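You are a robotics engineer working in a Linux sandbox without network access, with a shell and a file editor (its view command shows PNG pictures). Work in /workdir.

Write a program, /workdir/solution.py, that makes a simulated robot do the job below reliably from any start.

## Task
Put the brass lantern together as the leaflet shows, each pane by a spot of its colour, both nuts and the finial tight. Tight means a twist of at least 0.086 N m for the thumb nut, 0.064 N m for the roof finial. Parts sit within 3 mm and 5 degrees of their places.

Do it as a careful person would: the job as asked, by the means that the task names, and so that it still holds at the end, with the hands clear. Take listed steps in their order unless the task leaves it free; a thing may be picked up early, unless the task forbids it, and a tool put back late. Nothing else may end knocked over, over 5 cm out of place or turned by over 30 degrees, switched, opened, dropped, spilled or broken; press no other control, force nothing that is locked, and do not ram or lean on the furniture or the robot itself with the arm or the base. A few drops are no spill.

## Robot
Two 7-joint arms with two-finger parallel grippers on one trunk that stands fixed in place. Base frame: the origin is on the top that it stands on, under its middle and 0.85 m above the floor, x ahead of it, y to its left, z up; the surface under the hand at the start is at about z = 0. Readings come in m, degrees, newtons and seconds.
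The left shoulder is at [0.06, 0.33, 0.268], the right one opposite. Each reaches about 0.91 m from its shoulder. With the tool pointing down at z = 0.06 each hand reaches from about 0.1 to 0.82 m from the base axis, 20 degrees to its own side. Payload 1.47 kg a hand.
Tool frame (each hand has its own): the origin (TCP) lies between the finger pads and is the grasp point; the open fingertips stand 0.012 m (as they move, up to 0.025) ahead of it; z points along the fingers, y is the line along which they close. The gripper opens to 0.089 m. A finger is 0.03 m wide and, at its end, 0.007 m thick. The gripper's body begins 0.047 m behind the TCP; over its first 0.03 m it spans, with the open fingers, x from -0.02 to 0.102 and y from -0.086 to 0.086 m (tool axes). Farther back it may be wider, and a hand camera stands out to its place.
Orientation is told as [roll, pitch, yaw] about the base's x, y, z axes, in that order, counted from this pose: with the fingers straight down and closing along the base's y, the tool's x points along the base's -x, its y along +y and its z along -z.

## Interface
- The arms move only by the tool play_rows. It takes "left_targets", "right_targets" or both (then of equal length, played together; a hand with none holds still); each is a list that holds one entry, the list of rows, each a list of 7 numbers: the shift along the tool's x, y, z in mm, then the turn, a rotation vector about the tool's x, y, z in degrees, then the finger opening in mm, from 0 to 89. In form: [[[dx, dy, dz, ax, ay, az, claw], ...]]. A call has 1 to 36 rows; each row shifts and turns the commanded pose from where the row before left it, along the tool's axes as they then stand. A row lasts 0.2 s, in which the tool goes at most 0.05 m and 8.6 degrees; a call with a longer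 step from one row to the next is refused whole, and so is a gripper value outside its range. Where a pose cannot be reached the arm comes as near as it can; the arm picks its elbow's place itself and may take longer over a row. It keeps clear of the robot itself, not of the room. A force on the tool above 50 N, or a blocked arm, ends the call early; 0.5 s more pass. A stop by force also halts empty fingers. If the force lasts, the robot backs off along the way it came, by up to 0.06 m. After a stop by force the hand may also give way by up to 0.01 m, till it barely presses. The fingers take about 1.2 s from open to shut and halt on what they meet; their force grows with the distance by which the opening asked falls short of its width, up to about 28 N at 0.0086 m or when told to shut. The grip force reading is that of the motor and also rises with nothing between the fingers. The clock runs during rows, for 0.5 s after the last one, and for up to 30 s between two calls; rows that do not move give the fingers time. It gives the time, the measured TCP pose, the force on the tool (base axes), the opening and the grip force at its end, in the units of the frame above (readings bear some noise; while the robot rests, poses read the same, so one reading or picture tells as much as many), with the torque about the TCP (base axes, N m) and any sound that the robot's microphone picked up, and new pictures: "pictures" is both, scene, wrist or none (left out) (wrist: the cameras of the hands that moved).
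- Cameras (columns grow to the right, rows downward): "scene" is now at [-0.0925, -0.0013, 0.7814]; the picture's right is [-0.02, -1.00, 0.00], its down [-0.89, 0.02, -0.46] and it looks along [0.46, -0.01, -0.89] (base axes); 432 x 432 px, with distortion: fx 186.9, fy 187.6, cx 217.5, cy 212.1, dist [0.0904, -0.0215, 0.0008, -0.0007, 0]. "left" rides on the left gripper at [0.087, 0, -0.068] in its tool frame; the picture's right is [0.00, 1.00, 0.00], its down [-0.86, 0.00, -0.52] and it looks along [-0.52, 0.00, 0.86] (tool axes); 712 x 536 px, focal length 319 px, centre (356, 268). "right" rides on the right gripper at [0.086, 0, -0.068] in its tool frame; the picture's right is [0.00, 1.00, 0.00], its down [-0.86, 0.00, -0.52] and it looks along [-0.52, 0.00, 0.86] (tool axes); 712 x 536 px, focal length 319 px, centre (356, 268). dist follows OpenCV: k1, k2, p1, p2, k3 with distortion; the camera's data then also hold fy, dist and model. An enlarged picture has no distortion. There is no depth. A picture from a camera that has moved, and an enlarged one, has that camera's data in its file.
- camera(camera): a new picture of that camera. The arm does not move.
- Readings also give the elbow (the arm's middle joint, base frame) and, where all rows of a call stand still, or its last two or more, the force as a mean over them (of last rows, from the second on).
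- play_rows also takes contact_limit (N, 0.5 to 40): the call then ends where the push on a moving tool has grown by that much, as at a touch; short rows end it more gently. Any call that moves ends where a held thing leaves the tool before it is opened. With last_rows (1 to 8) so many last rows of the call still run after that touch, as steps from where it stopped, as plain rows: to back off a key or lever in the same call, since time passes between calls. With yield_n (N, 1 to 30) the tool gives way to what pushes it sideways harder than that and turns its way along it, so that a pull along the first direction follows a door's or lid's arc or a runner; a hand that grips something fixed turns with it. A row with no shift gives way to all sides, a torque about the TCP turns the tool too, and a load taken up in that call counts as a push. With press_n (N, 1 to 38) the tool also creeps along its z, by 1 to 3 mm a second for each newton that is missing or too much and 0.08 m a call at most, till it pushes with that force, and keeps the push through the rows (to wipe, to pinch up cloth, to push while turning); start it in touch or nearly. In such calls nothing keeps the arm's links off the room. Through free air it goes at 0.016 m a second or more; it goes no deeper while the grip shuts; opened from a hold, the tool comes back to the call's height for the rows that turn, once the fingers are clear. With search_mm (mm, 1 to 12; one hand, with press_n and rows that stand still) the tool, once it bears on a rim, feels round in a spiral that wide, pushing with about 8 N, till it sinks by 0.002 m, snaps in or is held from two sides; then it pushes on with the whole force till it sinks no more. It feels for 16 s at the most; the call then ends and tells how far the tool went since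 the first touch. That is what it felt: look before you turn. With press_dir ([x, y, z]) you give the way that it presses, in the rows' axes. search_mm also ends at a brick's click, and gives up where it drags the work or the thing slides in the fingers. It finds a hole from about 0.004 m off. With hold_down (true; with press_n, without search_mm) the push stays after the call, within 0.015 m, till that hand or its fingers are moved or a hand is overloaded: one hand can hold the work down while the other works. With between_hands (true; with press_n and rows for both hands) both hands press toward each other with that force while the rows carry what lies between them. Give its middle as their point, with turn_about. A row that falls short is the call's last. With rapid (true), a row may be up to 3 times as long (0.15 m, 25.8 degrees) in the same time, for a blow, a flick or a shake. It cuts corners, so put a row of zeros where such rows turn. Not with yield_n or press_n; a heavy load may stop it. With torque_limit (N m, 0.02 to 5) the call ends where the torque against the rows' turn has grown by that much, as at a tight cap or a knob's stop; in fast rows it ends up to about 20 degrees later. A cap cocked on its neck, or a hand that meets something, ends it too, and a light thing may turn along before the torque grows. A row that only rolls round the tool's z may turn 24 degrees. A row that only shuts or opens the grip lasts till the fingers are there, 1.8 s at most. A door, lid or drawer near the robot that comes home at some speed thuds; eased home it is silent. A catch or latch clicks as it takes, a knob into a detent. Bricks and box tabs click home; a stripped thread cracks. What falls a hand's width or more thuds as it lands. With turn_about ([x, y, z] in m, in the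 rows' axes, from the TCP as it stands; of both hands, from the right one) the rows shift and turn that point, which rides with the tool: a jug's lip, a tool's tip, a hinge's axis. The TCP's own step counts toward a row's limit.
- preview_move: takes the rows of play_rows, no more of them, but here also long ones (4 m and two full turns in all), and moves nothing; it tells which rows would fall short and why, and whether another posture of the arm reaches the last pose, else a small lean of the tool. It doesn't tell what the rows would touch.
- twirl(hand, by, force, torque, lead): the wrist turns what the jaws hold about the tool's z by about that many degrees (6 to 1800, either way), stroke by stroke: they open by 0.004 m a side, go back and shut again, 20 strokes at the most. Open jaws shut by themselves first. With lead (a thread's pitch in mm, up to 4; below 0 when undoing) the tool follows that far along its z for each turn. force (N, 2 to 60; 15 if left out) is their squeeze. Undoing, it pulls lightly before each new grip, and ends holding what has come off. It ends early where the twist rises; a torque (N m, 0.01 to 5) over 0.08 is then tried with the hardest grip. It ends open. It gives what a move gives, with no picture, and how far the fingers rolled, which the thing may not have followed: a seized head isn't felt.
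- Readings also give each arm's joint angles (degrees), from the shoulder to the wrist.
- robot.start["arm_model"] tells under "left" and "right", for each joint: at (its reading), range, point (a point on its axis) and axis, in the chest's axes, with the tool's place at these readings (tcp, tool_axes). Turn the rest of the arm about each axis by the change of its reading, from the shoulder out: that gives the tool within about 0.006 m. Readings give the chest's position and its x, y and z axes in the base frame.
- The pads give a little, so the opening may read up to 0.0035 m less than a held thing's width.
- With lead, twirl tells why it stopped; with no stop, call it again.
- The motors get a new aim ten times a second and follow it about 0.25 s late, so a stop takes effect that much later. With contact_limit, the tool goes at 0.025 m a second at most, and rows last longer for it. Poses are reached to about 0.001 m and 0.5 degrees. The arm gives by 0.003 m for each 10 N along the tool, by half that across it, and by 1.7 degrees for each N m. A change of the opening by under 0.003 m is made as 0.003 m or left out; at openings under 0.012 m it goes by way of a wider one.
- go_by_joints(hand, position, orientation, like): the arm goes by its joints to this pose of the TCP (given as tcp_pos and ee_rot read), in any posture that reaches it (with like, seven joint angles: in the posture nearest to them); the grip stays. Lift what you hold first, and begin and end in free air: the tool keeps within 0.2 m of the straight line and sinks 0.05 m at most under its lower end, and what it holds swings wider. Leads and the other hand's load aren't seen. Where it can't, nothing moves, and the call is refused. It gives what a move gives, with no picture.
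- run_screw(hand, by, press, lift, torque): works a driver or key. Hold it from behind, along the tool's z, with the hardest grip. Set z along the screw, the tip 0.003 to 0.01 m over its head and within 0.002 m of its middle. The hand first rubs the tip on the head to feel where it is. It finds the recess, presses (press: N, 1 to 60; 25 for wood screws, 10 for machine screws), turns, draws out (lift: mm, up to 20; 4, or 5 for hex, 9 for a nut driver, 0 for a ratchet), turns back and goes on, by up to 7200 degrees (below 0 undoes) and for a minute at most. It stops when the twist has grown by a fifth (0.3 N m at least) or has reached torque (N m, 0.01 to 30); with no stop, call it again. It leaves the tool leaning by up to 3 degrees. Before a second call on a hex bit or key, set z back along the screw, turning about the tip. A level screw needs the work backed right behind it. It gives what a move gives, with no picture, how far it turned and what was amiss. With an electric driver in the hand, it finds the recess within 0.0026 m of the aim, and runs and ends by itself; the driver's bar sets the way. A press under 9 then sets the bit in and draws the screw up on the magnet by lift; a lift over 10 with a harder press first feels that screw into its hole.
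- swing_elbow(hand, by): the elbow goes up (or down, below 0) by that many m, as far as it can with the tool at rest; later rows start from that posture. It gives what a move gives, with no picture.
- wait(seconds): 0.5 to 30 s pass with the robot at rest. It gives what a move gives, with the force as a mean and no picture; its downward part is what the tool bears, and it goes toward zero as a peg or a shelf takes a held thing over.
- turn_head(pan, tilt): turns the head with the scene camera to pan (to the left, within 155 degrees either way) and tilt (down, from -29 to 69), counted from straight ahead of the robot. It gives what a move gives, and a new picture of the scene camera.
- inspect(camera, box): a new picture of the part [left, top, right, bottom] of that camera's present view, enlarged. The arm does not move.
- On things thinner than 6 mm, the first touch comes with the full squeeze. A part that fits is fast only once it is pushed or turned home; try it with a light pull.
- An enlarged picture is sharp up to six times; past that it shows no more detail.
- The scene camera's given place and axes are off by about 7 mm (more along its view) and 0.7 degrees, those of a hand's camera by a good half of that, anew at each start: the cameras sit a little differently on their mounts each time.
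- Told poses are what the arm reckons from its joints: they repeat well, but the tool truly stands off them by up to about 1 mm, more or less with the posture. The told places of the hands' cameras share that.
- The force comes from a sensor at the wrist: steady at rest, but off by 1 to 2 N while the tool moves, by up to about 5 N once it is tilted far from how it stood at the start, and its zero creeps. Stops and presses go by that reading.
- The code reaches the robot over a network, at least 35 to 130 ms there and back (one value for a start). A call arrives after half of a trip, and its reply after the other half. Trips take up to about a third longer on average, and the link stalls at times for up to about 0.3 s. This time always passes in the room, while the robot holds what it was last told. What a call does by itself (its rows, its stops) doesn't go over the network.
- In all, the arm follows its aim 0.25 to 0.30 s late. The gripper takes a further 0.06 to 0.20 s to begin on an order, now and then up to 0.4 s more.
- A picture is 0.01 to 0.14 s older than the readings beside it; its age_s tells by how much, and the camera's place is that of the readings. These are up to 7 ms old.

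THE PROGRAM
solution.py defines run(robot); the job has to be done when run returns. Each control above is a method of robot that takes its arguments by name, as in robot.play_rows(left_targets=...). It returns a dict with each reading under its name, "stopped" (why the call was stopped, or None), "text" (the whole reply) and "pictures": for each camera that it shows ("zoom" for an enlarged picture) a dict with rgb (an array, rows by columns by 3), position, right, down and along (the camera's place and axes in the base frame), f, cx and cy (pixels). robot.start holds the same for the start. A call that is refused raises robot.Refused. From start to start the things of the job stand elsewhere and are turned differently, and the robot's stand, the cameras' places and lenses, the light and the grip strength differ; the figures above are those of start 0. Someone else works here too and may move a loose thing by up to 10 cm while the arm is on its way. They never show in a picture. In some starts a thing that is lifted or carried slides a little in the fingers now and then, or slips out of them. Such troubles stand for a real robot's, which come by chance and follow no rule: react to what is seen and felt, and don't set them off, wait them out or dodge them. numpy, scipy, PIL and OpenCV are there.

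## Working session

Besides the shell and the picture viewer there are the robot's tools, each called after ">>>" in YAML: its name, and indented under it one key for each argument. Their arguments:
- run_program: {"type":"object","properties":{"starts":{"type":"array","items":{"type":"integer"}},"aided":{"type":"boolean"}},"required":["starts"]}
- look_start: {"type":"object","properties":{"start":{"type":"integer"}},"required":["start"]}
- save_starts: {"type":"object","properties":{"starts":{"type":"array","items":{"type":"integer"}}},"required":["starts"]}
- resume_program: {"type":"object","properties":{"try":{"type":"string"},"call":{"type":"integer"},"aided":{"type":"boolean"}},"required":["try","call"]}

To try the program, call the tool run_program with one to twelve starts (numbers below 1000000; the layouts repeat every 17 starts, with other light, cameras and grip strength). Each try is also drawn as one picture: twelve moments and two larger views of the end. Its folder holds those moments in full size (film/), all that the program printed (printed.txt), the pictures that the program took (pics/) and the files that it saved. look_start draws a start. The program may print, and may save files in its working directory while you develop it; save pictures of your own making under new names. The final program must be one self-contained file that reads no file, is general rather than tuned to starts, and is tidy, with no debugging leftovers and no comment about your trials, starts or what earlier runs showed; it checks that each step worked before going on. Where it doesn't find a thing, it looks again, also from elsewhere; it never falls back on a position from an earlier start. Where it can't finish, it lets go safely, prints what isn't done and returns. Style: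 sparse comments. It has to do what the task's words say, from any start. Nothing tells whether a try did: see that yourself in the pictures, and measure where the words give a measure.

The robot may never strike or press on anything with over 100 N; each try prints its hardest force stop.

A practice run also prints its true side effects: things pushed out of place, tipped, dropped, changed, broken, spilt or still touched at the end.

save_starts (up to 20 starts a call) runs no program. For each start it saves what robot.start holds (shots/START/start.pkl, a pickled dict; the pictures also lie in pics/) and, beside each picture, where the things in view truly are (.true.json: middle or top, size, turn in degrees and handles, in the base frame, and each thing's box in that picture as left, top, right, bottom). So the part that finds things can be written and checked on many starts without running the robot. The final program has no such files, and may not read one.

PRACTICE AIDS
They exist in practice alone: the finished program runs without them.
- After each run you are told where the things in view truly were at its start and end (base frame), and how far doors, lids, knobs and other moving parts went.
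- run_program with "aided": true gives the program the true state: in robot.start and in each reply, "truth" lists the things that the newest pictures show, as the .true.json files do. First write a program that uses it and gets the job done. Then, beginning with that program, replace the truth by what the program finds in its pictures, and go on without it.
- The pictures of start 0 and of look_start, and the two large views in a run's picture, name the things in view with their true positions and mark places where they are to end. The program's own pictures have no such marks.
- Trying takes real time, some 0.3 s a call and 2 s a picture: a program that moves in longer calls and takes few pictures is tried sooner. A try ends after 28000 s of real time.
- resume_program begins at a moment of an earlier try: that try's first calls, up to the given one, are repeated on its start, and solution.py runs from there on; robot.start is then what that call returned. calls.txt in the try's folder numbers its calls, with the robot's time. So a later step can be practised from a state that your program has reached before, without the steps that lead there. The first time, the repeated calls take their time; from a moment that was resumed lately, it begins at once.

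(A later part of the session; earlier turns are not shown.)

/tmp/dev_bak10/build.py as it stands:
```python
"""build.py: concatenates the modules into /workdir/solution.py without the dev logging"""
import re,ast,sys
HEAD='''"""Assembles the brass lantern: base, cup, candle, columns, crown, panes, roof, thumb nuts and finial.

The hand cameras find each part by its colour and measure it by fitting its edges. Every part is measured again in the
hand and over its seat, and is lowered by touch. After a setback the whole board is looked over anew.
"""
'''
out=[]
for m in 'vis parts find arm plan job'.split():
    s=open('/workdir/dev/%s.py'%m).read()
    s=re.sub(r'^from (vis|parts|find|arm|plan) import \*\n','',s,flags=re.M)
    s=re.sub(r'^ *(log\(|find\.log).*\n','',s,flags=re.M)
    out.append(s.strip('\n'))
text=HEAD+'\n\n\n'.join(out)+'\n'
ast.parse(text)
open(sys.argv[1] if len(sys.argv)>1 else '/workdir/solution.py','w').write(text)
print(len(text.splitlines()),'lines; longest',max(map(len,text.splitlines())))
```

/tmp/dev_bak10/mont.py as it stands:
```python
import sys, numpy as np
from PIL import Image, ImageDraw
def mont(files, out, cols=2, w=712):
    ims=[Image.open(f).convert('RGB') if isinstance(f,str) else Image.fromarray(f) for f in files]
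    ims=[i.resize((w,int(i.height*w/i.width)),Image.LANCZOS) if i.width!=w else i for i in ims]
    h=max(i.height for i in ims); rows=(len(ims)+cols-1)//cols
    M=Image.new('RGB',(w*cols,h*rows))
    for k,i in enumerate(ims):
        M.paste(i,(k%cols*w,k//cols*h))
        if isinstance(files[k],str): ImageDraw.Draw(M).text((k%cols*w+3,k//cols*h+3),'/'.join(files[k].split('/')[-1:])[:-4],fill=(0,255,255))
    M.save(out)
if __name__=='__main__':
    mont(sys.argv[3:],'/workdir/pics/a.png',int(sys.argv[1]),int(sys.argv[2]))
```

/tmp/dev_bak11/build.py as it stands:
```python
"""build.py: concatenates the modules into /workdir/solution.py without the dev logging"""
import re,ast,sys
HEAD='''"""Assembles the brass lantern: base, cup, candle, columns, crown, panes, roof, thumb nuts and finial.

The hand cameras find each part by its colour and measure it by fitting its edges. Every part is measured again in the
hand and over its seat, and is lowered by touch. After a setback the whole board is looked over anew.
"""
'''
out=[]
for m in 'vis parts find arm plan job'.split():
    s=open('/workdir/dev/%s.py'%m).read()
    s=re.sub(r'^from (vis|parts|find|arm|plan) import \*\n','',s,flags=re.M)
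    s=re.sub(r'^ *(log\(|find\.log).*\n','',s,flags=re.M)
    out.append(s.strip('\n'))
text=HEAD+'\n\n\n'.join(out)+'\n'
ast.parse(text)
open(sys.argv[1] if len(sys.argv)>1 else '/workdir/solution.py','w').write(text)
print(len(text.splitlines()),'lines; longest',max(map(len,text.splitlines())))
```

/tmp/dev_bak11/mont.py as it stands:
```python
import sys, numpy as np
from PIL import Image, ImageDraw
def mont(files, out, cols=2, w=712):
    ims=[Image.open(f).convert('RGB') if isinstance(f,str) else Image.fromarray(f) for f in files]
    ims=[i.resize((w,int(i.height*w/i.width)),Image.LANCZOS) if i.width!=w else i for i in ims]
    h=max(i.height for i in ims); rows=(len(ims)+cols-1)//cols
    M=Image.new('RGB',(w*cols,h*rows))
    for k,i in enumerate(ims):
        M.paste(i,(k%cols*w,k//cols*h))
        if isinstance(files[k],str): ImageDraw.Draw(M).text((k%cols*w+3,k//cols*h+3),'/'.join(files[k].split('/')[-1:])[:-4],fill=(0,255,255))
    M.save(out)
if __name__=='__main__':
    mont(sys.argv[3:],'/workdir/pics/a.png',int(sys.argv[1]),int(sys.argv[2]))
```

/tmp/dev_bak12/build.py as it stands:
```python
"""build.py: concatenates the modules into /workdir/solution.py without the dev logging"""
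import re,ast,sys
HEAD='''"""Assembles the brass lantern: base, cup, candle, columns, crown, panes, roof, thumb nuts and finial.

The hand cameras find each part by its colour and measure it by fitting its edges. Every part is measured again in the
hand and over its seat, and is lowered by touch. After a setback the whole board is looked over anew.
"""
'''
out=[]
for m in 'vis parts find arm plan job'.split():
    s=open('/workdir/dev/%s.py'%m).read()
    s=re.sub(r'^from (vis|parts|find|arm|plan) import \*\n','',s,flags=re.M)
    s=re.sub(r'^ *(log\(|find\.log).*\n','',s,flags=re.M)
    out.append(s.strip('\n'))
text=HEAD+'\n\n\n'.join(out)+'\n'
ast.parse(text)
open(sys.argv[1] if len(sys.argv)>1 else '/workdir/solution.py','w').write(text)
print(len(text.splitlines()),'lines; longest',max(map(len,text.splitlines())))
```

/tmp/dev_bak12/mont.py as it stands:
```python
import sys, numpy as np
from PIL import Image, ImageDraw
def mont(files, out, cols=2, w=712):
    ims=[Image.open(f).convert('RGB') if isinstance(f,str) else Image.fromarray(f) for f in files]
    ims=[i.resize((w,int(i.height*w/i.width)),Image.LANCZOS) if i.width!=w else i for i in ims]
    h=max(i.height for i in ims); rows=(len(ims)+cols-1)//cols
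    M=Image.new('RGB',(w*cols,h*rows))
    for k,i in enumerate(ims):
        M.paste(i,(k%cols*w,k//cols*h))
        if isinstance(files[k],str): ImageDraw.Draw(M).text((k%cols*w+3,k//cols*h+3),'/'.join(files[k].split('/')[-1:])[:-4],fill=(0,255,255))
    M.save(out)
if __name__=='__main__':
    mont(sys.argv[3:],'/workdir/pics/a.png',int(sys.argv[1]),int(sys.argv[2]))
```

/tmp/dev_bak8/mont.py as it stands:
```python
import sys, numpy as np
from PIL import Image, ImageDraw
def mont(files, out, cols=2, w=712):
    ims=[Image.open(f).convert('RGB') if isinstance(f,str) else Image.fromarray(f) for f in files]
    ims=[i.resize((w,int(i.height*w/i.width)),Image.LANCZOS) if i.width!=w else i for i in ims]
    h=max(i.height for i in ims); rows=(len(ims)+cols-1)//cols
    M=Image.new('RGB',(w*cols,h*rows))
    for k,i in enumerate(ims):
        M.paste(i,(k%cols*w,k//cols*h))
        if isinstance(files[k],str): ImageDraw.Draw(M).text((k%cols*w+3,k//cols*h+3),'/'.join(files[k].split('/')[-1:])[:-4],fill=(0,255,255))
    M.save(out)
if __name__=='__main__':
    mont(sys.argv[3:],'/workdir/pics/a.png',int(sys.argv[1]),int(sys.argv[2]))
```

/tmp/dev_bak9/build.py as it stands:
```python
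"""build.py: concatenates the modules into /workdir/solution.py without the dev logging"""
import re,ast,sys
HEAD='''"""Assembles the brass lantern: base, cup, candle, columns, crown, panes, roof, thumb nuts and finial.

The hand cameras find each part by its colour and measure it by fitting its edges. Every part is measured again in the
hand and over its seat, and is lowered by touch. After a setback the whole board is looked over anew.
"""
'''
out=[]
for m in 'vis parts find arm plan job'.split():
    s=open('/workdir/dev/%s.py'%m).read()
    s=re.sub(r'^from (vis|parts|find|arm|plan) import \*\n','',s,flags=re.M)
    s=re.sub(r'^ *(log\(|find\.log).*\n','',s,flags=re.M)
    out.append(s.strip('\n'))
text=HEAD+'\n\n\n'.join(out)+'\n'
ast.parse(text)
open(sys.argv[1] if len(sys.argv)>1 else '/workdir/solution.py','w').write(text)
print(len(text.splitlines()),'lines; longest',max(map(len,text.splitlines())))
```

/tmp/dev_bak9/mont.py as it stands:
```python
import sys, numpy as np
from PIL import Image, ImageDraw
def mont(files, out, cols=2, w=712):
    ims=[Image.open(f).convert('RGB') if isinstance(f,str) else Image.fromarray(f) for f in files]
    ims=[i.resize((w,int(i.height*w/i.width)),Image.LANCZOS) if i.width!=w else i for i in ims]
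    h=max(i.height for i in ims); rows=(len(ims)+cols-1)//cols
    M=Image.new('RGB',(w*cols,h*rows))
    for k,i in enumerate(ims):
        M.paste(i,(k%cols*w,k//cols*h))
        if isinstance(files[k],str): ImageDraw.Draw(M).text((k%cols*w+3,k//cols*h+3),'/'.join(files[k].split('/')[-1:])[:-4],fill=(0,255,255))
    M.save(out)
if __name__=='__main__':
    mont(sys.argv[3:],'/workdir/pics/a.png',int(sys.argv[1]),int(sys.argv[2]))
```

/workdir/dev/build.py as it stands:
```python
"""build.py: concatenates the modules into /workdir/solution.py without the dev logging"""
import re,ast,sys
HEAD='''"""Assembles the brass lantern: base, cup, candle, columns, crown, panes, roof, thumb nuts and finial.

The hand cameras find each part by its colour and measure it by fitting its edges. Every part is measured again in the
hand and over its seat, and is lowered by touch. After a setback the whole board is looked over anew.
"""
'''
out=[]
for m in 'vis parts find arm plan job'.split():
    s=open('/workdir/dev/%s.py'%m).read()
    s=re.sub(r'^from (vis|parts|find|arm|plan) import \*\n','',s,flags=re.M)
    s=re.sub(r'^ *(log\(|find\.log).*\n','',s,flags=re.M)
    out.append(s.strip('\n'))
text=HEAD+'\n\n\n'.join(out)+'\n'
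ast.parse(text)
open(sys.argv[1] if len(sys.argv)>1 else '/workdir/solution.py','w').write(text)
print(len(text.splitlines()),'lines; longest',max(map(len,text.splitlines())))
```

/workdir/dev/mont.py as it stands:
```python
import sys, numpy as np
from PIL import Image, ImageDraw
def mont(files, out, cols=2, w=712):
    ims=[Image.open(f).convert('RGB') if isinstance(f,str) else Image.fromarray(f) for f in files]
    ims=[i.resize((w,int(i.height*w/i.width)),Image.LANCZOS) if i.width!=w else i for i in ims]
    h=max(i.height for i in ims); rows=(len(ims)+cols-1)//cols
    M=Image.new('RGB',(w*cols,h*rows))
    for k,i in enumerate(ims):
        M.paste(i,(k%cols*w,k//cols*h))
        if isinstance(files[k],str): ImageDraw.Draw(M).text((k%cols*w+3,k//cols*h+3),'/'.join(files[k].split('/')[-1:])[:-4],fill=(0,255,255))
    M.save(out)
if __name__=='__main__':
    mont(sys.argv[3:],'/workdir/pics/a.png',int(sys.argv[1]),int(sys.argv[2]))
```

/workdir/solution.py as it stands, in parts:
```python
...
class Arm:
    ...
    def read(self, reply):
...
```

```bash
cd /workdir/dev; python build.py; cd ..; python - <<'E'
import ast,re,collections
src=open('solution.py').read(); t=ast.parse(src)
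names=collections.Counter(re.findall(r'[A-Za-z_][A-Za-z_0-9]*',src))
for n in ast.walk(t):
    if isinstance(n,(ast.FunctionDef,ast.ClassDef)) and names[n.name]<2: print('unused def',n.name)
    if isinstance(n,ast.Name) and isinstance(n.ctx,ast.Store) and names[n.id]<2: print('unused',n.id)
    if isinstance(n,ast.alias) and names[(n.asname or n.name)]<2: print('unused import',n.name)
for f in ast.walk(t):
    if isinstance(f,ast.FunctionDef):
        st={n.id for n in ast.walk(f) if isinstance(n,ast.Name) and isinstance(n.ctx,ast.Store)}|{a.arg for a in f.args.args}
        ld={n.id for n in ast.walk(f) if isinstance(n,ast.Name) and isinstance(n.ctx,ast.Load)}
        if st-ld-{'_','self'}: print(f.name,st-ld-{'_','self'})
E
grep -n "log\b\|open(\|pickle" solution.py | head; sed -n 1,40p solution.py
```

```text
1964 lines; longest 120
unused def run
438:    tones = np.log(view.rgb[::3, ::3].reshape(-1, 3) + 4.)
439:    tones = tones[(tones[:, 1] > np.log(70)) & (tones.max(1) < np.log(245))]
448:    r, g, b = (np.log(rgb + 4) - white.astype(np.float32)).transpose(2, 0, 1)
"""Assembles the brass lantern: base, cup, candle, columns, crown, panes, roof, thumb nuts and finial.

The hand cameras find each part by its colour and measure it by fitting its edges. Every part is measured again in the
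hand and over its seat, and is lowered by touch. After a setback the whole board is looked over anew.
"""
import collections
import contextlib
import functools
import heapq
import itertools

import cv2
import numpy as np
from scipy.linalg import block_diag
from scipy.optimize import least_squares, minimize
from scipy.spatial import cKDTree
from scipy.spatial.transform import Rotation

MM = 1e-3
UP = np.array([0., 0., 1.])
DOWN = np.diag([-1., 1., -1.])


# ---------------------------------------------------------------- geometry

def unit(v):
    v = np.asarray(v, float)
    return v / (np.linalg.norm(v, axis=-1, keepdims=True) + 1e-12)


def turn(axis, degrees):
    return Rotation.from_rotvec(unit(axis) * np.radians(degrees)).as_matrix()


def frame(R=np.eye(3), p=(0, 0, 0)):
    T = np.eye(4)
    T[:3, :3], T[:3, 3] = R, p
    return T
```

>>> run_program:
  starts: [109,110,111,112,113,114,115,116,117,118,119,120]

```text
start 109: the program ran to its end; ended at 2231 s after 818 calls; force stops 0; side effects: none; picture: runs/056_start109/film.png
truly, at the start (base frame, m): lantern base middle [0.406, 0.01, 0.075], turned -90.0 degrees; candle cup middle [0.271, -0.025, 0.024], turned -130.0 degrees; short candle middle [0.31, 0.311, 0.037], turned 43.0 degrees; lantern column middle [0.202, 0.35, 0.05], turned -90.0 degrees; lantern column middle [0.203, 0.305, 0.05], turned -90.0 degrees; lantern column middle [0.203, 0.26, 0.05], turned -90.0 degrees; lantern column middle [0.252, 0.35, 0.05], turned -90.0 degrees; lantern column middle [0.253, 0.305, 0.05], turned -90.0 degrees; lantern column middle [0.253, 0.26, 0.05], turned -90.0 degrees; slotted crown middle [0.328, 0.195, 0.024], turned -90.0 degrees; red pane middle [0.195, -0.19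, 0.059], turned -90.0 degrees; green pane middle [0.235, -0.115, 0.059], turned -90.0 degrees; blue pane middle [0.275, -0.19, 0.059], turned -90.0 degrees; red pane middle [0.275, -0.115, 0.059], turned -90.0 degrees; green pane middle [0.235, -0.19, 0.059], turned -90.0 degrees; blue pane middle [0.195, -0.115, 0.059], turned -90.0 degrees
truly, at the end (base frame, m): lantern base middle [0.289, 0.013, 0.075], turned -89.0 degrees; candle cup middle [0.289, 0.012, 0.04], turned 144.0 degrees; short candle middle [0.289, 0.013, 0.057], turned 90.0 degrees; lantern column middle [0.289, -0.053, 0.065], turned -149.0 degrees; lantern column middle [0.347, -0.019, 0.065], turned 156.0 degrees; lantern column middle [0.287, 0.079, 0.065], turned -143.0 degrees; lantern column middle [0.345, 0.047, 0.065], turned 73.0 degrees; lantern column middle [0.231, 0.045, 0.065], turned -132.0 degrees; lantern column middle [0.232, -0.021, 0.065], turned 24.0 degrees; slotted crown middle [0.289, 0.013, 0.107], turned -90.0 degrees; green pane middle [0.26, -0.037, 0.075], turned -29.0 degrees; blue pane middle [0.261, 0.062, 0.075], turned -149.0 degrees; red pane middle [0.232, 0.012, 0.075], turned 91.0 degrees; blue pane middle [0.319, -0.037, 0.075], turned -149.0 degrees; lantern roof middle [0.29, 0.014, 0.148], turned -89.0 degrees; thumb nut middle [0.29, -0.053, 0.138], turned -177.0 degrees
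setback: the nut stopped above its seat
the lantern is together

start 110: the program ran to its end; ended at 2240 s after 876 calls; force stops 0; side effects: none; picture: runs/056_start110/film.png
truly, at the start (base frame, m): lantern base middle [0.374, 0.007, 0.075], turned 170.0 degrees; candle cup middle [0.212, 0.14, 0.024], turned -90.0 degrees; short candle middle [0.336, 0.371, 0.037], turned -80.0 degrees; lantern column middle [0.207, 0.345, 0.05], turned -90.0 degrees; lantern column middle [0.207, 0.3, 0.05], turned -90.0 degrees; lantern column middle [0.207, 0.255, 0.05], turned -90.0 degrees; lantern column middle [0.257, 0.345, 0.05], turned -90.0 degrees; lantern column middle [0.257, 0.3, 0.05], turned -90.0 degrees; lantern column middle [0.257, 0.255, 0.05], turned -90.0 degrees; slotted crown middle [0.332, 0.19, 0.024], turned -90.0 degrees; red pane middle [0.198, -0.195, 0.059], turned -90.0 degrees; green pane middle [0.238, -0.12, 0.059], turned -90.0 degrees; blue pane middle [0.278, -0.195, 0.059], turned -90.0 degrees; red pane middle [0.278, -0.12, 0.059], turned -90.0 degrees; green pane middle [0.238, -0.195, 0.059], turned -90.0 degrees; blue pane middle [0.198, -0.12, 0.059], turned -90.0 degrees
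truly, at the end (base frame, m): lantern base middle [0.293, 0.008, 0.075], turned 170.0 degrees; short candle middle [0.292, 0.008, 0.057], turned -38.0 degrees; lantern column middle [0.228, 0.02, 0.065], turned -160.0 degrees; slotted crown middle [0.294, 0.008, 0.107], turned -70.0 degrees; green pane middle [0.25, 0.046, 0.075], turned 50.0 degrees; blue pane middle [0.24, -0.011, 0.075], turned -70.0 degrees; lantern roof middle [0.294, 0.009, 0.148], turned 169.0 degrees; thumb nut middle [0.228, 0.02, 0.138], turned -96.0 degrees; thumb nut middle [0.358, -0.003, 0.138], turned -153.0 degrees; roof finial middle [0.294, 0.009, 0.198], turned -42.0 degrees
setback: the part slipped out of the fingers
setback: the part slipped out of the fingers
setback: the part slipped out of the fingers
the lantern is together

start 111: the program ran to its end; ended at 1948 s after 732 calls; force stops 0; side effects: none; picture: runs/056_start111/film.png
truly, at the start (base frame, m): lantern base middle [0.224, 0.023, 0.075], turned -176.0 degrees; candle cup middle [0.443, -0.136, 0.016], turned 96.0 degrees; short candle middle [0.212, 0.2, 0.037], turned -90.0 degrees; lantern column middle [0.207, 0.345, 0.05], turned -90.0 degrees; lantern column middle [0.207, 0.3, 0.05], turned -90.0 degrees; lantern column middle [0.207, 0.255, 0.05], turned -90.0 degrees; lantern column middle [0.257, 0.345, 0.05], turned -90.0 degrees; lantern column middle [0.257, 0.3, 0.05], turned -90.0 degrees; lantern column middle [0.257, 0.255, 0.05], turned -90.0 degrees; slotted crown middle [0.332, 0.19, 0.024], turned -90.0 degrees; red pane middle [0.198, -0.195, 0.059], turned -90.0 degrees; green pane middle [0.238, -0.12, 0.059], turned -90.0 degrees; blue pane middle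 [0.278, -0.195, 0.059], turned -90.0 degrees; red pane middle [0.278, -0.12, 0.059], turned -90.0 degrees; green pane middle [0.238, -0.195, 0.059], turned -90.0 degrees; blue pane middle [0.198, -0.12, 0.059], turned -90.0 degrees
truly, at the end (base frame, m): lantern base middle [0.292, 0.008, 0.075], turned -177.0 degrees; candle cup middle [0.292, 0.008, 0.04], turned -79.0 degrees; short candle middle [0.291, 0.008, 0.057], turned 131.0 degrees; lantern column middle [0.358, 0.011, 0.065], turned 135.0 degrees; lantern column middle [0.226, 0.004, 0.065], turned -169.0 degrees; lantern column middle [0.256, 0.063, 0.065], turned 178.0 degrees; lantern column middle [0.323, 0.067, 0.065], turned -166.0 degrees; lantern column middle [0.263, -0.051, 0.065], turned 27.0 degrees; lantern column middle [0.329, -0.047, 0.065], turned 176.0 degrees; slotted crown middle [0.292, 0.008, 0.107], turned -117.0 degrees; green pane middle [0.241, 0.035, 0.075], turned 63.0 degrees; blue pane middle [0.244, -0.022, 0.075], turned -57.0 degrees; red pane middle [0.289, 0.066, 0.075], turned -177.0 degrees; lantern roof middle [0.292, 0.009, 0.148], turned 3.0 degrees; thumb nut middle [0.227, 0.004, 0.138], turned -61.0 degrees; thumb nut middle [0.358, 0.012, 0.138], turned 168.0 degrees
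the lantern is together

start 112: the program ran to its end; ended at 1939 s after 720 calls; force stops 0; side effects: none; picture: runs/056_start112/film.png
truly, at the start (base frame, m): lantern base middle [0.233, 0.006, 0.075], turned -14.0 degrees; candle cup middle [0.212, 0.14, 0.024], turned -90.0 degrees; short candle middle [0.212, 0.2, 0.037], turned -90.0 degrees; lantern column middle [0.207, 0.345, 0.05], turned -90.0 degrees; lantern column middle [0.207, 0.3, 0.05], turned -90.0 degrees; lantern column middle [0.207, 0.255, 0.05], turned -90.0 degrees; lantern column middle [0.257, 0.345, 0.05], turned -90.0 degrees; lantern column middle [0.257, 0.3, 0.05], turned -90.0 degrees; lantern column middle [0.257, 0.255, 0.05], turned -90.0 degrees; slotted crown middle [0.332, 0.19, 0.024], turned -90.0 degrees; red pane middle [0.198, -0.195, 0.059], turned -90.0 degrees; green pane middle [0.238, -0.12, 0.059], turned -90.0 degrees; blue pane middle [0.278, -0.195, 0.059], turned -90.0 degrees; red pane middle [0.278, -0.12, 0.059], turned -90.0 degrees; green pane middle [0.238, -0.195, 0.059], turned -90.0 degrees; blue pane middle [0.198, -0.12, 0.059], turned -90.0 degrees
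truly, at the end (base frame, m): lantern base middle [0.295, 0.005, 0.075], turned -14.0 degrees; lantern column middle [0.23, 0.022, 0.065], turned -174.0 degrees; lantern column middle [0.276, 0.069, 0.065], turned 96.0 degrees; lantern column middle [0.248, -0.042, 0.065], turned 35.0 degrees; lantern column middle [0.313, -0.059, 0.065], turned 53.0 degrees; slotted crown middle [0.295, 0.005, 0.107], turned -75.0 degrees; green pane middle [0.255, 0.044, 0.075], turned 46.0 degrees; blue pane middle [0.24, -0.009, 0.075], turned -75.0 degrees; lantern roof middle [0.296, 0.005, 0.148], turned 165.0 degrees; thumb nut middle [0.231, 0.022, 0.138], turned 108.0 degrees; thumb nut middle [0.359, -0.011, 0.138], turned 49.0 degrees; roof finial middle [0.296, 0.005, 0.198], turned -146.0 degrees
setback: the green pane does not go in
the lantern is together

start 113: the program ran to its end; ended at 2151 s after 818 calls; force stops 0; side effects: none; picture: runs/056_start113/film.png
truly, at the start (base frame, m): lantern base middle [0.428, -0.003, 0.073], turned -111.0 degrees; candle cup middle [0.263, 0.058, 0.024], turned -9.0 degrees; short candle middle [0.32, 0.363, 0.037], turned -19.0 degrees; lantern column middle [0.207, 0.345, 0.05], turned -90.0 degrees; lantern column middle [0.207, 0.3, 0.05], turned -90.0 degrees; lantern column middle [0.207, 0.255, 0.05], turned -90.0 degrees; lantern column middle [0.257, 0.345, 0.05], turned -90.0 degrees; lantern column middle [0.257, 0.3, 0.05], turned -90.0 degrees; lantern column middle [0.257, 0.255, 0.05], turned -90.0 degrees; slotted crown middle [0.332, 0.19, 0.024], turned -90.0 degrees; red pane middle [0.198, -0.195, 0.059], turned -90.0 degrees; green pane middle [0.238, -0.12, 0.059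], turned -90.0 degrees; blue pane middle [0.278, -0.195, 0.059], turned -90.0 degrees; red pane middle [0.278, -0.12, 0.059], turned -90.0 degrees; green pane middle [0.238, -0.195, 0.059], turned -90.0 degrees; blue pane middle [0.198, -0.12, 0.059], turned -90.0 degrees
truly, at the end (base frame, m): lantern base middle [0.293, 0.008, 0.075], turned -111.0 degrees; candle cup middle [0.293, 0.009, 0.04], turned 61.0 degrees; short candle middle [0.294, 0.009, 0.057], turned -84.0 degrees; lantern column middle [0.228, -0.002, 0.065], turned -85.0 degrees; slotted crown middle [0.294, 0.008, 0.107], turned -111.0 degrees; green pane middle [0.25, -0.028, 0.075], turned -51.0 degrees; red pane middle [0.241, 0.029, 0.075], turned -111.0 degrees; lantern roof middle [0.294, 0.008, 0.148], turned 69.0 degrees; thumb nut middle [0.316, 0.07, 0.138], turned 129.0 degrees; thumb nut middle [0.27, -0.053, 0.138], turned 84.0 degrees; roof finial middle [0.294, 0.008, 0.198], turned -67.0 degrees
setback: the nut is not where it was
setback: the finial is not where it was
the lantern is together

start 114: the program ran to its end; ended at 2087 s after 806 calls; force stops 0; side effects: none; picture: runs/056_start114/film.png
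truly, at the start (base frame, m): lantern base middle [0.404, -0.09, 0.075], turned -172.0 degrees; candle cup middle [0.23, -0.131, 0.024], turned -44.0 degrees; short candle middle [0.316, 0.213, 0.037], turned 175.0 degrees; lantern column middle [0.207, 0.245, 0.05], turned -90.0 degrees; lantern column middle [0.207, 0.2, 0.05], turned -90.0 degrees; lantern column middle [0.207, 0.155, 0.05], turned -90.0 degrees; lantern column middle [0.257, 0.245, 0.05], turned -90.0 degrees; lantern column middle [0.257, 0.2, 0.05], turned -90.0 degrees; lantern column middle [0.257, 0.155, 0.05], turned -90.0 degrees; slotted crown middle [0.332, 0.09, 0.024], turned -90.0 degrees; red pane middle [0.198, -0.295, 0.059], turned -90.0 degrees; green pane middle [0.238, -0.22, 0.059], turned -90.0 degrees; blue pane middle [0.278, -0.295, 0.059], turned -90.0 degrees; red pane middle [0.278, -0.22, 0.059], turned -90.0 degrees; green pane middle [0.238, -0.295, 0.059], turned -90.0 degrees; blue pane middle [0.198, -0.22, 0.059], turned -90.0 degrees
truly, at the end (base frame, m): lantern base middle [0.294, -0.09, 0.075], turned -171.0 degrees; short candle middle [0.294, -0.091, 0.057], turned -30.0 degrees; lantern column middle [0.228, -0.1, 0.065], turned 25.0 degrees; lantern column middle [0.253, -0.039, 0.065], turned -45.0 degrees; slotted crown middle [0.294, -0.09, 0.107], turned 128.0 degrees; green pane middle [0.24, -0.07, 0.075], turned 69.0 degrees; blue pane middle [0.249, -0.126, 0.075], turned -51.0 degrees; lantern roof middle [0.294, -0.09, 0.148], turned 9.0 degrees; thumb nut middle [0.359, -0.08, 0.138], turned -80.0 degrees; thumb nut middle [0.229, -0.1, 0.138], turned 116.0 degrees; roof finial middle [0.294, -0.09, 0.198], turned -41.0 degrees
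setback: the part slipped out of the fingers
the lantern is together

start 115: the program ran to its end; ended at 2389 s after 914 calls; force stops 0; side effects: none; picture: runs/056_start115/film.png
truly, at the start (base frame, m): lantern base middle [0.229, -0.11, 0.075], turned -2.0 degrees; candle cup middle [0.407, -0.124, 0.024], turned -78.0 degrees; short candle middle [0.306, 0.32, 0.011], turned -180.0 degrees; lantern column middle [0.207, 0.245, 0.05], turned -90.0 degrees; lantern column middle [0.207, 0.2, 0.05], turned -90.0 degrees; lantern column middle [0.207, 0.155, 0.05], turned -90.0 degrees; lantern column middle [0.257, 0.245, 0.05], turned -90.0 degrees; lantern column middle [0.257, 0.2, 0.05], turned -90.0 degrees; lantern column middle [0.257, 0.155, 0.05], turned -90.0 degrees; slotted crown middle [0.332, 0.09, 0.024], turned -90.0 degrees; red pane middle [0.198, -0.295, 0.059], turned -90.0 degrees; green pane middle [0.238, -0.22, 0.059], turned -90.0 degrees; blue pane middle [0.278, -0.295, 0.059], turned -90.0 degrees; red pane middle [0.278, -0.22, 0.059], turned -90.0 degrees; green pane middle [0.238, -0.295, 0.059], turned -90.0 degrees; blue pane middle [0.198, -0.22, 0.059], turned -90.0 degrees
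truly, at the end (base frame, m): lantern base middle [0.29, -0.096, 0.075], turned 0.0 degrees; candle cup middle [0.291, -0.096, 0.04], turned -83.0 degrees; slotted crown middle [0.291, -0.095, 0.107], turned 119.0 degrees; green pane middle [0.241, -0.065, 0.075], turned 59.0 degrees; blue pane middle [0.241, -0.124, 0.075], turned 120.0 degrees; lantern roof middle [0.29, -0.096, 0.148], turned -1.0 degrees; thumb nut middle [0.224, -0.095, 0.138], turned -125.0 degrees; thumb nut middle [0.356, -0.096, 0.138], turned -126.0 degrees; roof finial middle [0.29, -0.096, 0.198], turned -135.0 degrees
setback: the part slipped out of the fingers
setback: the part slipped out of the fingers
setback: the part slipped out of the fingers
the lantern is together

start 116: the program ran to its end; ended at 1995 s after 766 calls; force stops 0; side effects: none; picture: runs/056_start116/film.png
truly, at the start (base frame, m): lantern base middle [0.292, -0.085, 0.075], turned -90.0 degrees; candle cup middle [0.19, 0.037, 0.024], turned 123.0 degrees; short candle middle [0.361, 0.211, 0.037], turned 22.0 degrees; lantern column middle [0.207, 0.245, 0.05], turned -90.0 degrees; lantern column middle [0.207, 0.2, 0.05], turned -90.0 degrees; lantern column middle [0.207, 0.155, 0.05], turned -90.0 degrees; lantern column middle [0.257, 0.245, 0.05], turned -90.0 degrees; lantern column middle [0.257, 0.2, 0.05], turned -90.0 degrees; lantern column middle [0.257, 0.155, 0.05], turned -90.0 degrees; slotted crown middle [0.332, 0.09, 0.024], turned -90.0 degrees; red pane middle [0.198, -0.295, 0.059], turned -90.0 degrees; green pane middle [0.238, -0.22, 0.059], turned -90.0 degrees; blue pane middle [0.278, -0.295, 0.059], turned -90.0 degrees; red pane middle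 [0.278, -0.22, 0.059], turned -90.0 degrees; green pane middle [0.238, -0.295, 0.059], turned -90.0 degrees; blue pane middle [0.198, -0.22, 0.059], turned -90.0 degrees
truly, at the end (base frame, m): lantern base middle [0.292, -0.085, 0.075], turned -90.0 degrees; short candle middle [0.292, -0.085, 0.057], turned 83.0 degrees; lantern column middle [0.234, -0.117, 0.065], turned 37.0 degrees; lantern column middle [0.349, -0.117, 0.065], turned 6.0 degrees; lantern column middle [0.235, -0.052, 0.065], turned 147.0 degrees; slotted crown middle [0.292, -0.084, 0.107], turned -150.0 degrees; blue pane middle [0.263, -0.033, 0.075], turned -150.0 degrees; red pane middle [0.235, -0.083, 0.075], turned -91.0 degrees; lantern roof middle [0.29, -0.084, 0.148], turned 90.0 degrees; thumb nut middle [0.291, -0.019, 0.138], turned -59.0 degrees; thumb nut middle [0.292, -0.151, 0.138], turned 82.0 degrees; roof finial middle [0.29, -0.084, 0.198], turned -121.0 degrees
the lantern is together

start 117: the program ran to its end; ended at 1999 s after 739 calls; force stops 0; side effects: none; picture: runs/056_start117/film.png
truly, at the start (base frame, m): lantern base middle [0.292, 0.065, 0.075], turned -90.0 degrees; candle cup middle [0.32, -0.049, 0.024], turned 98.0 degrees; short candle middle [0.255, 0.451, 0.025], turned 74.0 degrees; lantern column middle [0.207, 0.395, 0.05], turned -90.0 degrees; lantern column middle [0.207, 0.35, 0.05], turned -90.0 degrees; lantern column middle [0.207, 0.305, 0.05], turned -90.0 degrees; lantern column middle [0.257, 0.395, 0.05], turned -90.0 degrees; lantern column middle [0.257, 0.35, 0.05], turned -90.0 degrees; lantern column middle [0.257, 0.305, 0.05], turned -90.0 degrees; slotted crown middle [0.332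, 0.24, 0.024], turned -90.0 degrees; red pane middle [0.198, -0.145, 0.059], turned -90.0 degrees; green pane middle [0.238, -0.07, 0.059], turned -90.0 degrees; blue pane middle [0.278, -0.145, 0.059], turned -90.0 degrees; red pane middle [0.278, -0.07, 0.059], turned -90.0 degrees; green pane middle [0.238, -0.145, 0.059], turned -90.0 degrees; blue pane middle [0.198, -0.07, 0.059], turned -90.0 degrees
truly, at the end (base frame, m): lantern base middle [0.292, 0.065, 0.075], turned -90.0 degrees; candle cup middle [0.293, 0.064, 0.04], turned -52.0 degrees; short candle middle [0.293, 0.064, 0.057], turned -29.0 degrees; lantern column middle [0.349, 0.032, 0.065], turned 97.0 degrees; lantern column middle [0.292, 0.131, 0.065], turned -171.0 degrees; lantern column middle [0.291, -0.001, 0.065], turned -128.0 degrees; lantern column middle [0.234, 0.032, 0.065], turned -173.0 degrees; lantern column middle [0.35, 0.098, 0.065], turned 73.0 degrees; lantern column middle [0.234, 0.098, 0.065], turned -132.0 degrees; slotted crown middle [0.293, 0.065, 0.107], turned -30.0 degrees; red pane middle [0.35, 0.064, 0.075], turned -90.0 degrees; green pane middle [0.263, 0.015, 0.075], turned -30.0 degrees; blue pane middle [0.321, 0.015, 0.075], turned -150.0 degrees; red pane middle [0.235, 0.065, 0.075], turned -90.0 degrees; green pane middle [0.321, 0.113, 0.075], turned -30.0 degrees; blue pane middle [0.263, 0.114, 0.075], turned -150.0 degrees
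setback: the base did not stay in place
the lantern is together

start 118: the program ran to its end; ended at 2133 s after 801 calls; force stops 0; side effects: none; picture: runs/056_start118/film.png
truly, at the start (base frame, m): lantern base middle [0.382, -0.069, 0.075], turned -174.0 degrees; candle cup middle [0.182, 0.105, 0.024], turned -114.0 degrees; short candle middle [0.292, 0.299, 0.037], turned 97.0 degrees; lantern column middle [0.204, 0.264, 0.05], turned -90.0 degrees; lantern column middle [0.204, 0.219, 0.05], turned -90.0 degrees; lantern column middle [0.205, 0.174, 0.05], turned -90.0 degrees; lantern column middle [0.254, 0.264, 0.05], turned -90.0 degrees; lantern column middle [0.254, 0.219, 0.05], turned -90.0 degrees; lantern column middle [0.255, 0.174, 0.05], turned -90.0 degrees; slotted crown middle [0.33, 0.109, 0.024], turned -90.0 degrees; red pane middle [0.197, -0.276, 0.059], turned -90.0 degrees; green pane middle [0.237, -0.201, 0.059], turned -90.0 degrees; blue pane middle [0.277, -0.276, 0.059], turned -90.0 degrees; red pane middle [0.277, -0.201, 0.059], turned -90.0 degrees; green pane middle [0.237, -0.276, 0.059], turned -90.0 degrees; blue pane middle [0.197, -0.201, 0.059], turned -90.0 degrees
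truly, at the end (base frame, m): lantern base middle [0.288, -0.074, 0.075], turned -174.0 degrees; short candle middle [0.287, -0.074, 0.057], turned 60.0 degrees; lantern column middle [0.223, -0.081, 0.065], turned -153.0 degrees; lantern column middle [0.261, -0.135, 0.065], turned -9.0 degrees; lantern column middle [0.315, -0.014, 0.065], turned 51.0 degrees; lantern column middle [0.249, -0.021, 0.065], turned -46.0 degrees; slotted crown middle [0.289, -0.074, 0.107], turned -174.0 degrees; green pane middle [0.236, -0.051, 0.075], turned -114.0 degrees; blue pane middle [0.242, -0.108, 0.075], turned 126.0 degrees; red pane middle [0.282, -0.016, 0.075], turned 6.0 degrees; green pane middle [0.34, -0.096, 0.075], turned 66.0 degrees; lantern roof middle [0.288, -0.074, 0.148], turned 6.0 degrees; thumb nut middle [0.223, -0.081, 0.138], turned -63.0 degrees; thumb nut middle [0.354, -0.067, 0.138], turned 148.0 degrees; roof finial middle [0.288, -0.074, 0.198], turned -155.0 degrees
setback: the part slipped out of the fingers
the lantern is together

start 119: the program ran to its end; ended at 1962 s after 708 calls; force stops 0; side effects: none; picture: runs/056_start119/film.png
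truly, at the start (base frame, m): lantern base middle [0.292, 0.015, 0.075], turned -90.0 degrees; candle cup middle [0.212, 0.14, 0.024], turned -90.0 degrees; short candle middle [0.362, 0.338, 0.037], turned 38.0 degrees; lantern column middle [0.207, 0.345, 0.05], turned -90.0 degrees; lantern column middle [0.207, 0.3, 0.05], turned -90.0 degrees; lantern column middle [0.207, 0.255, 0.05], turned -90.0 degrees; lantern column middle [0.257, 0.345, 0.05], turned -90.0 degrees; lantern column middle [0.257, 0.3, 0.05], turned -90.0 degrees; lantern column middle [0.257, 0.255, 0.05], turned -90.0 degrees; slotted crown middle [0.332, 0.19, 0.024], turned -90.0 degrees; red pane middle [0.198, -0.195, 0.059], turned -90.0 degrees; green pane middle [0.238, -0.12, 0.059], turned -90.0 degrees; blue pane middle [0.278, -0.195, 0.059], turned -90.0 degrees; red pane middle [0.278, -0.12, 0.059], turned -90.0 degrees; green pane middle [0.238, -0.195, 0.059], turned -90.0 degrees; blue pane middle [0.198, -0.12, 0.059], turned -90.0 degrees
truly, at the end (base frame, m): lantern base middle [0.292, 0.016, 0.075], turned -90.0 degrees; short candle middle [0.292, 0.015, 0.057], turned 170.0 degrees; lantern column middle [0.235, 0.049, 0.065], turned -125.0 degrees; lantern column middle [0.235, -0.017, 0.065], turned -127.0 degrees; slotted crown middle [0.293, 0.016, 0.107], turned -90.0 degrees; green pane middle [0.264, -0.033, 0.075], turned -30.0 degrees; red pane middle [0.236, 0.016, 0.075], turned 90.0 degrees; lantern roof middle [0.293, 0.016, 0.148], turned -90.0 degrees; thumb nut middle [0.292, -0.05, 0.138], turned 85.0 degrees; thumb nut middle [0.292, 0.082, 0.138], turned 127.0 degrees; roof finial middle [0.293, 0.016, 0.198], turned -147.0 degrees
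the lantern is together

start 120: the program ran to its end; ended at 1904 s after 716 calls; force stops 0; side effects: none; picture: runs/056_start120/film.png
truly, at the start (base frame, m): lantern base middle [0.34, -0.098, 0.075], turned -15.0 degrees; candle cup middle [0.204, 0.039, 0.024], turned -91.0 degrees; short candle middle [0.26, 0.321, 0.025], turned 74.0 degrees; lantern column middle [0.203, 0.244, 0.05], turned -91.0 degrees; lantern column middle [0.202, 0.199, 0.05], turned -91.0 degrees; lantern column middle [0.201, 0.154, 0.05], turned -91.0 degrees; lantern column middle [0.253, 0.244, 0.05], turned -91.0 degrees; lantern column middle [0.252, 0.199, 0.05], turned -91.0 degrees; lantern column middle [0.251, 0.154, 0.05], turned -91.0 degrees; slotted crown middle [0.325, 0.087, 0.024], turned -91.0 degrees; red pane middle [0.184, -0.295, 0.059], turned -91.0 degrees; green pane middle [0.226, -0.221, 0.059], turned -91.0 degrees; blue pane middle [0.264, -0.297, 0.059], turned -91.0 degrees; red pane middle [0.266, -0.222, 0.059], turned -91.0 degrees; green pane middle [0.224, -0.296, 0.059], turned -91.0 degrees; blue pane middle [0.186, -0.22, 0.059], turned -91.0 degrees
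truly, at the end (base frame, m): lantern base middle [0.283, -0.091, 0.075], turned -14.0 degrees; lantern column middle [0.219, -0.074, 0.065], turned -2.0 degrees; lantern column middle [0.237, -0.139, 0.065], turned 51.0 degrees; lantern column middle [0.265, -0.027, 0.065], turned 107.0 degrees; slotted crown middle [0.283, -0.091, 0.107], turned -134.0 degrees; green pane middle [0.241, -0.05, 0.075], turned 46.0 degrees; blue pane middle [0.228, -0.106, 0.075], turned -74.0 degrees; lantern roof middle [0.283, -0.091, 0.148], turned 165.0 degrees; thumb nut middle [0.219, -0.075, 0.138], turned 135.0 degrees; thumb nut middle [0.347, -0.107, 0.138], turned -149.0 degrees; roof finial middle [0.283, -0.091, 0.198], turned -164.0 degrees
the lantern is together
```

View /workdir/runs/056_start109/film.png

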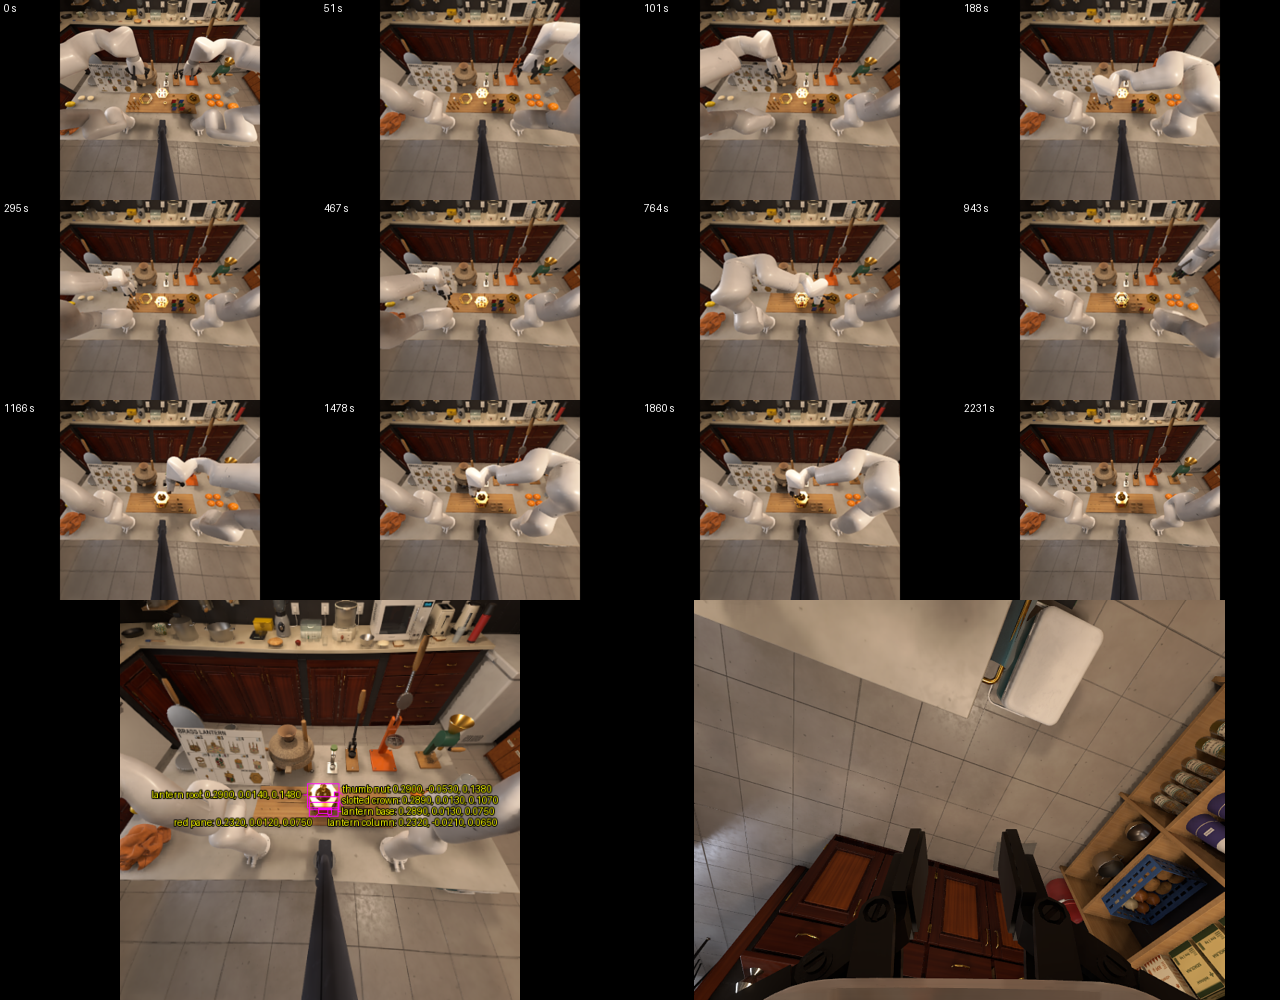

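View /workdir/runs/056_start117/film.png

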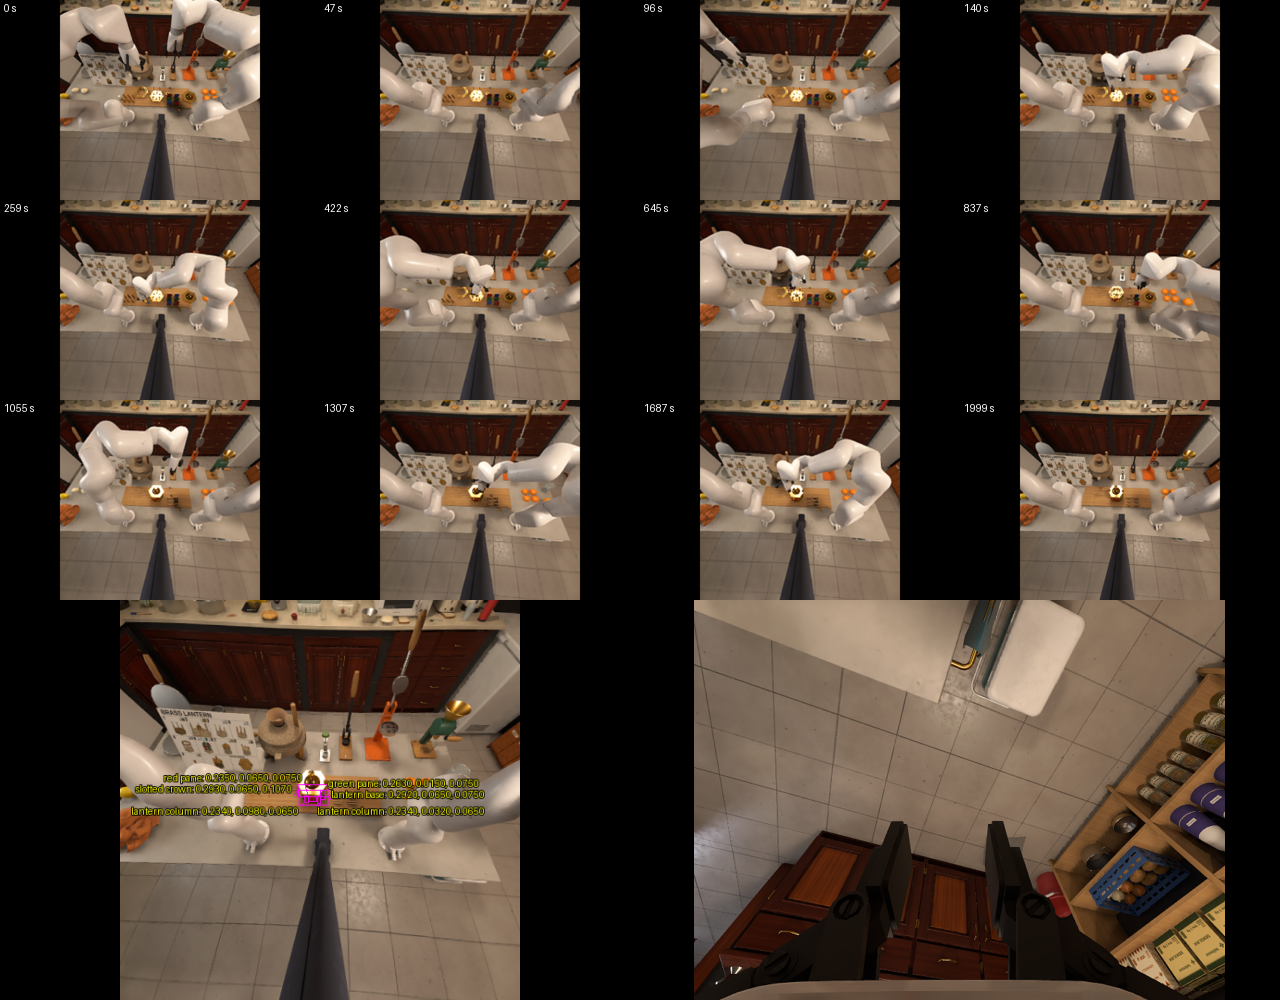

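```bash
cd /workdir; cp solution.py /tmp/solution_056.py; ls runs/056_start109 runs/056_start109/film; ls runs/056_start109/pics | wc -l; grep -n twirl runs/056_start109/calls.txt | cut -c1-260
```

```text
runs/056_start109:
calls.txt
film
film.png
pics
printed.txt
solution.py

runs/056_start109/film:
00_0s.png
01_51s.png
02_101s.png
03_188s.png
04_295s.png
05_467s.png
06_764s.png
07_943s.png
08_1166s.png
09_1478s.png
10_1860s.png
11_2231s.png
244
580:580 1237.1 s twirl
581:581 1297.2 s twirl
582:582 1331.1 s twirl
648:648 1544.0 s twirl
649:649 1561.2 s twirl
660:660 1587.0 s twirl
670:670 1624.9 s twirl
720:720 1745.1 s twirl
731:731 1812.5 s twirl
732:732 1859.5 s twirl
807:807 2115.3 s twirl
808:808 2179.5 s twirl
809:809 2218.4 s twirl
```

```bash
cd /workdir; for s in 109 111 117; do ls runs/056_start$s/pics/*.png | tail -3; grep twirl runs/056_start$s/calls.txt | tr '\n' ';'; echo; done; sed -n 640,665p runs/056_start109/calls.txt
```

```text
runs/056_start109/pics/868_zoom.png
runs/056_start109/pics/869_zoom.png
runs/056_start109/pics/880_zoom.png
580 1237.1 s twirl;581 1297.2 s twirl;582 1331.1 s twirl;648 1544.0 s twirl;649 1561.2 s twirl;660 1587.0 s twirl;670 1624.9 s twirl;720 1745.1 s twirl;731 1812.5 s twirl;732 1859.5 s twirl;807 2115.3 s twirl;808 2179.5 s twirl;809 2218.4 s twirl;
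runs/056_start111/pics/776_zoom.png
runs/056_start111/pics/777_zoom.png
runs/056_start111/pics/788_zoom.png
602 1300.3 s twirl;603 1361.1 s twirl;604 1398.5 s twirl;669 1585.1 s twirl;670 1646.4 s twirl;671 1683.6 s twirl;722 1835.7 s twirl;723 1898.2 s twirl;724 1935.7 s twirl;
runs/056_start117/pics/786_zoom.png
runs/056_start117/pics/787_zoom.png
runs/056_start117/pics/799_zoom.png
570 1202.2 s twirl;571 1261.7 s twirl;572 1307.4 s twirl;660 1581.9 s twirl;661 1642.2 s twirl;662 1687.1 s twirl;729 1888.9 s twirl;730 1950.3 s twirl;731 1987.0 s twirl;
640 1474.7 s play_rows
641 1474.7 s inspect
642 1476.2 s inspect
643 1477.7 s play_rows
644 1479.1 s play_rows
645 1480.7 s play_rows
646 1481.9 s play_rows
647 1482.8 s play_rows
648 1544.0 s twirl
649 1561.2 s twirl
650 1562.1 s play_rows
651 1563.7 s play_rows
652 1563.8 s inspect
653 1565.9 s play_rows
654 1566.7 s play_rows
655 1568.3 s go_by_joints
656 1570.4 s play_rows
657 1570.4 s inspect
658 1571.5 s play_rows
659 1574.1 s play_rows
660 1587.0 s twirl
661 1587.9 s play_rows
662 1589.5 s play_rows
663 1591.3 s play_rows
664 1592.3 s play_rows
665 1594.9 s go_by_joints
```

```bash
cd /workdir; f=""; for s in 109 111 117; do for p in $(ls runs/056_start$s/pics/*_zoom.png | tail -3); do f="$f ../$p"; done; done; ls runs/056_start109/pics/*_zoom.png | sed -n '1,400p' | xargs -n1 basename | awk -F_ '$1>690' | tr '\n' ' '; cd dev; python mont.py 3 440 $f
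```

```text
691_zoom.png 699_zoom.png 701_zoom.png 702_zoom.png 714_zoom.png 719_zoom.png 729_zoom.png 739_zoom.png 757_zoom.png 761_zoom.png 771_zoom.png 775_zoom.png 780_zoom.png 787_zoom.png 792_zoom.png 800_zoom.png 804_zoom.png 807_zoom.png 811_zoom.png 819_zoom.png 827_zoom.png 829_zoom.png 835_zoom.png 845_zoom.png 857_zoom.png 866_zoom.png 868_zoom.png 869_zoom.png 880_zoom.png 
```

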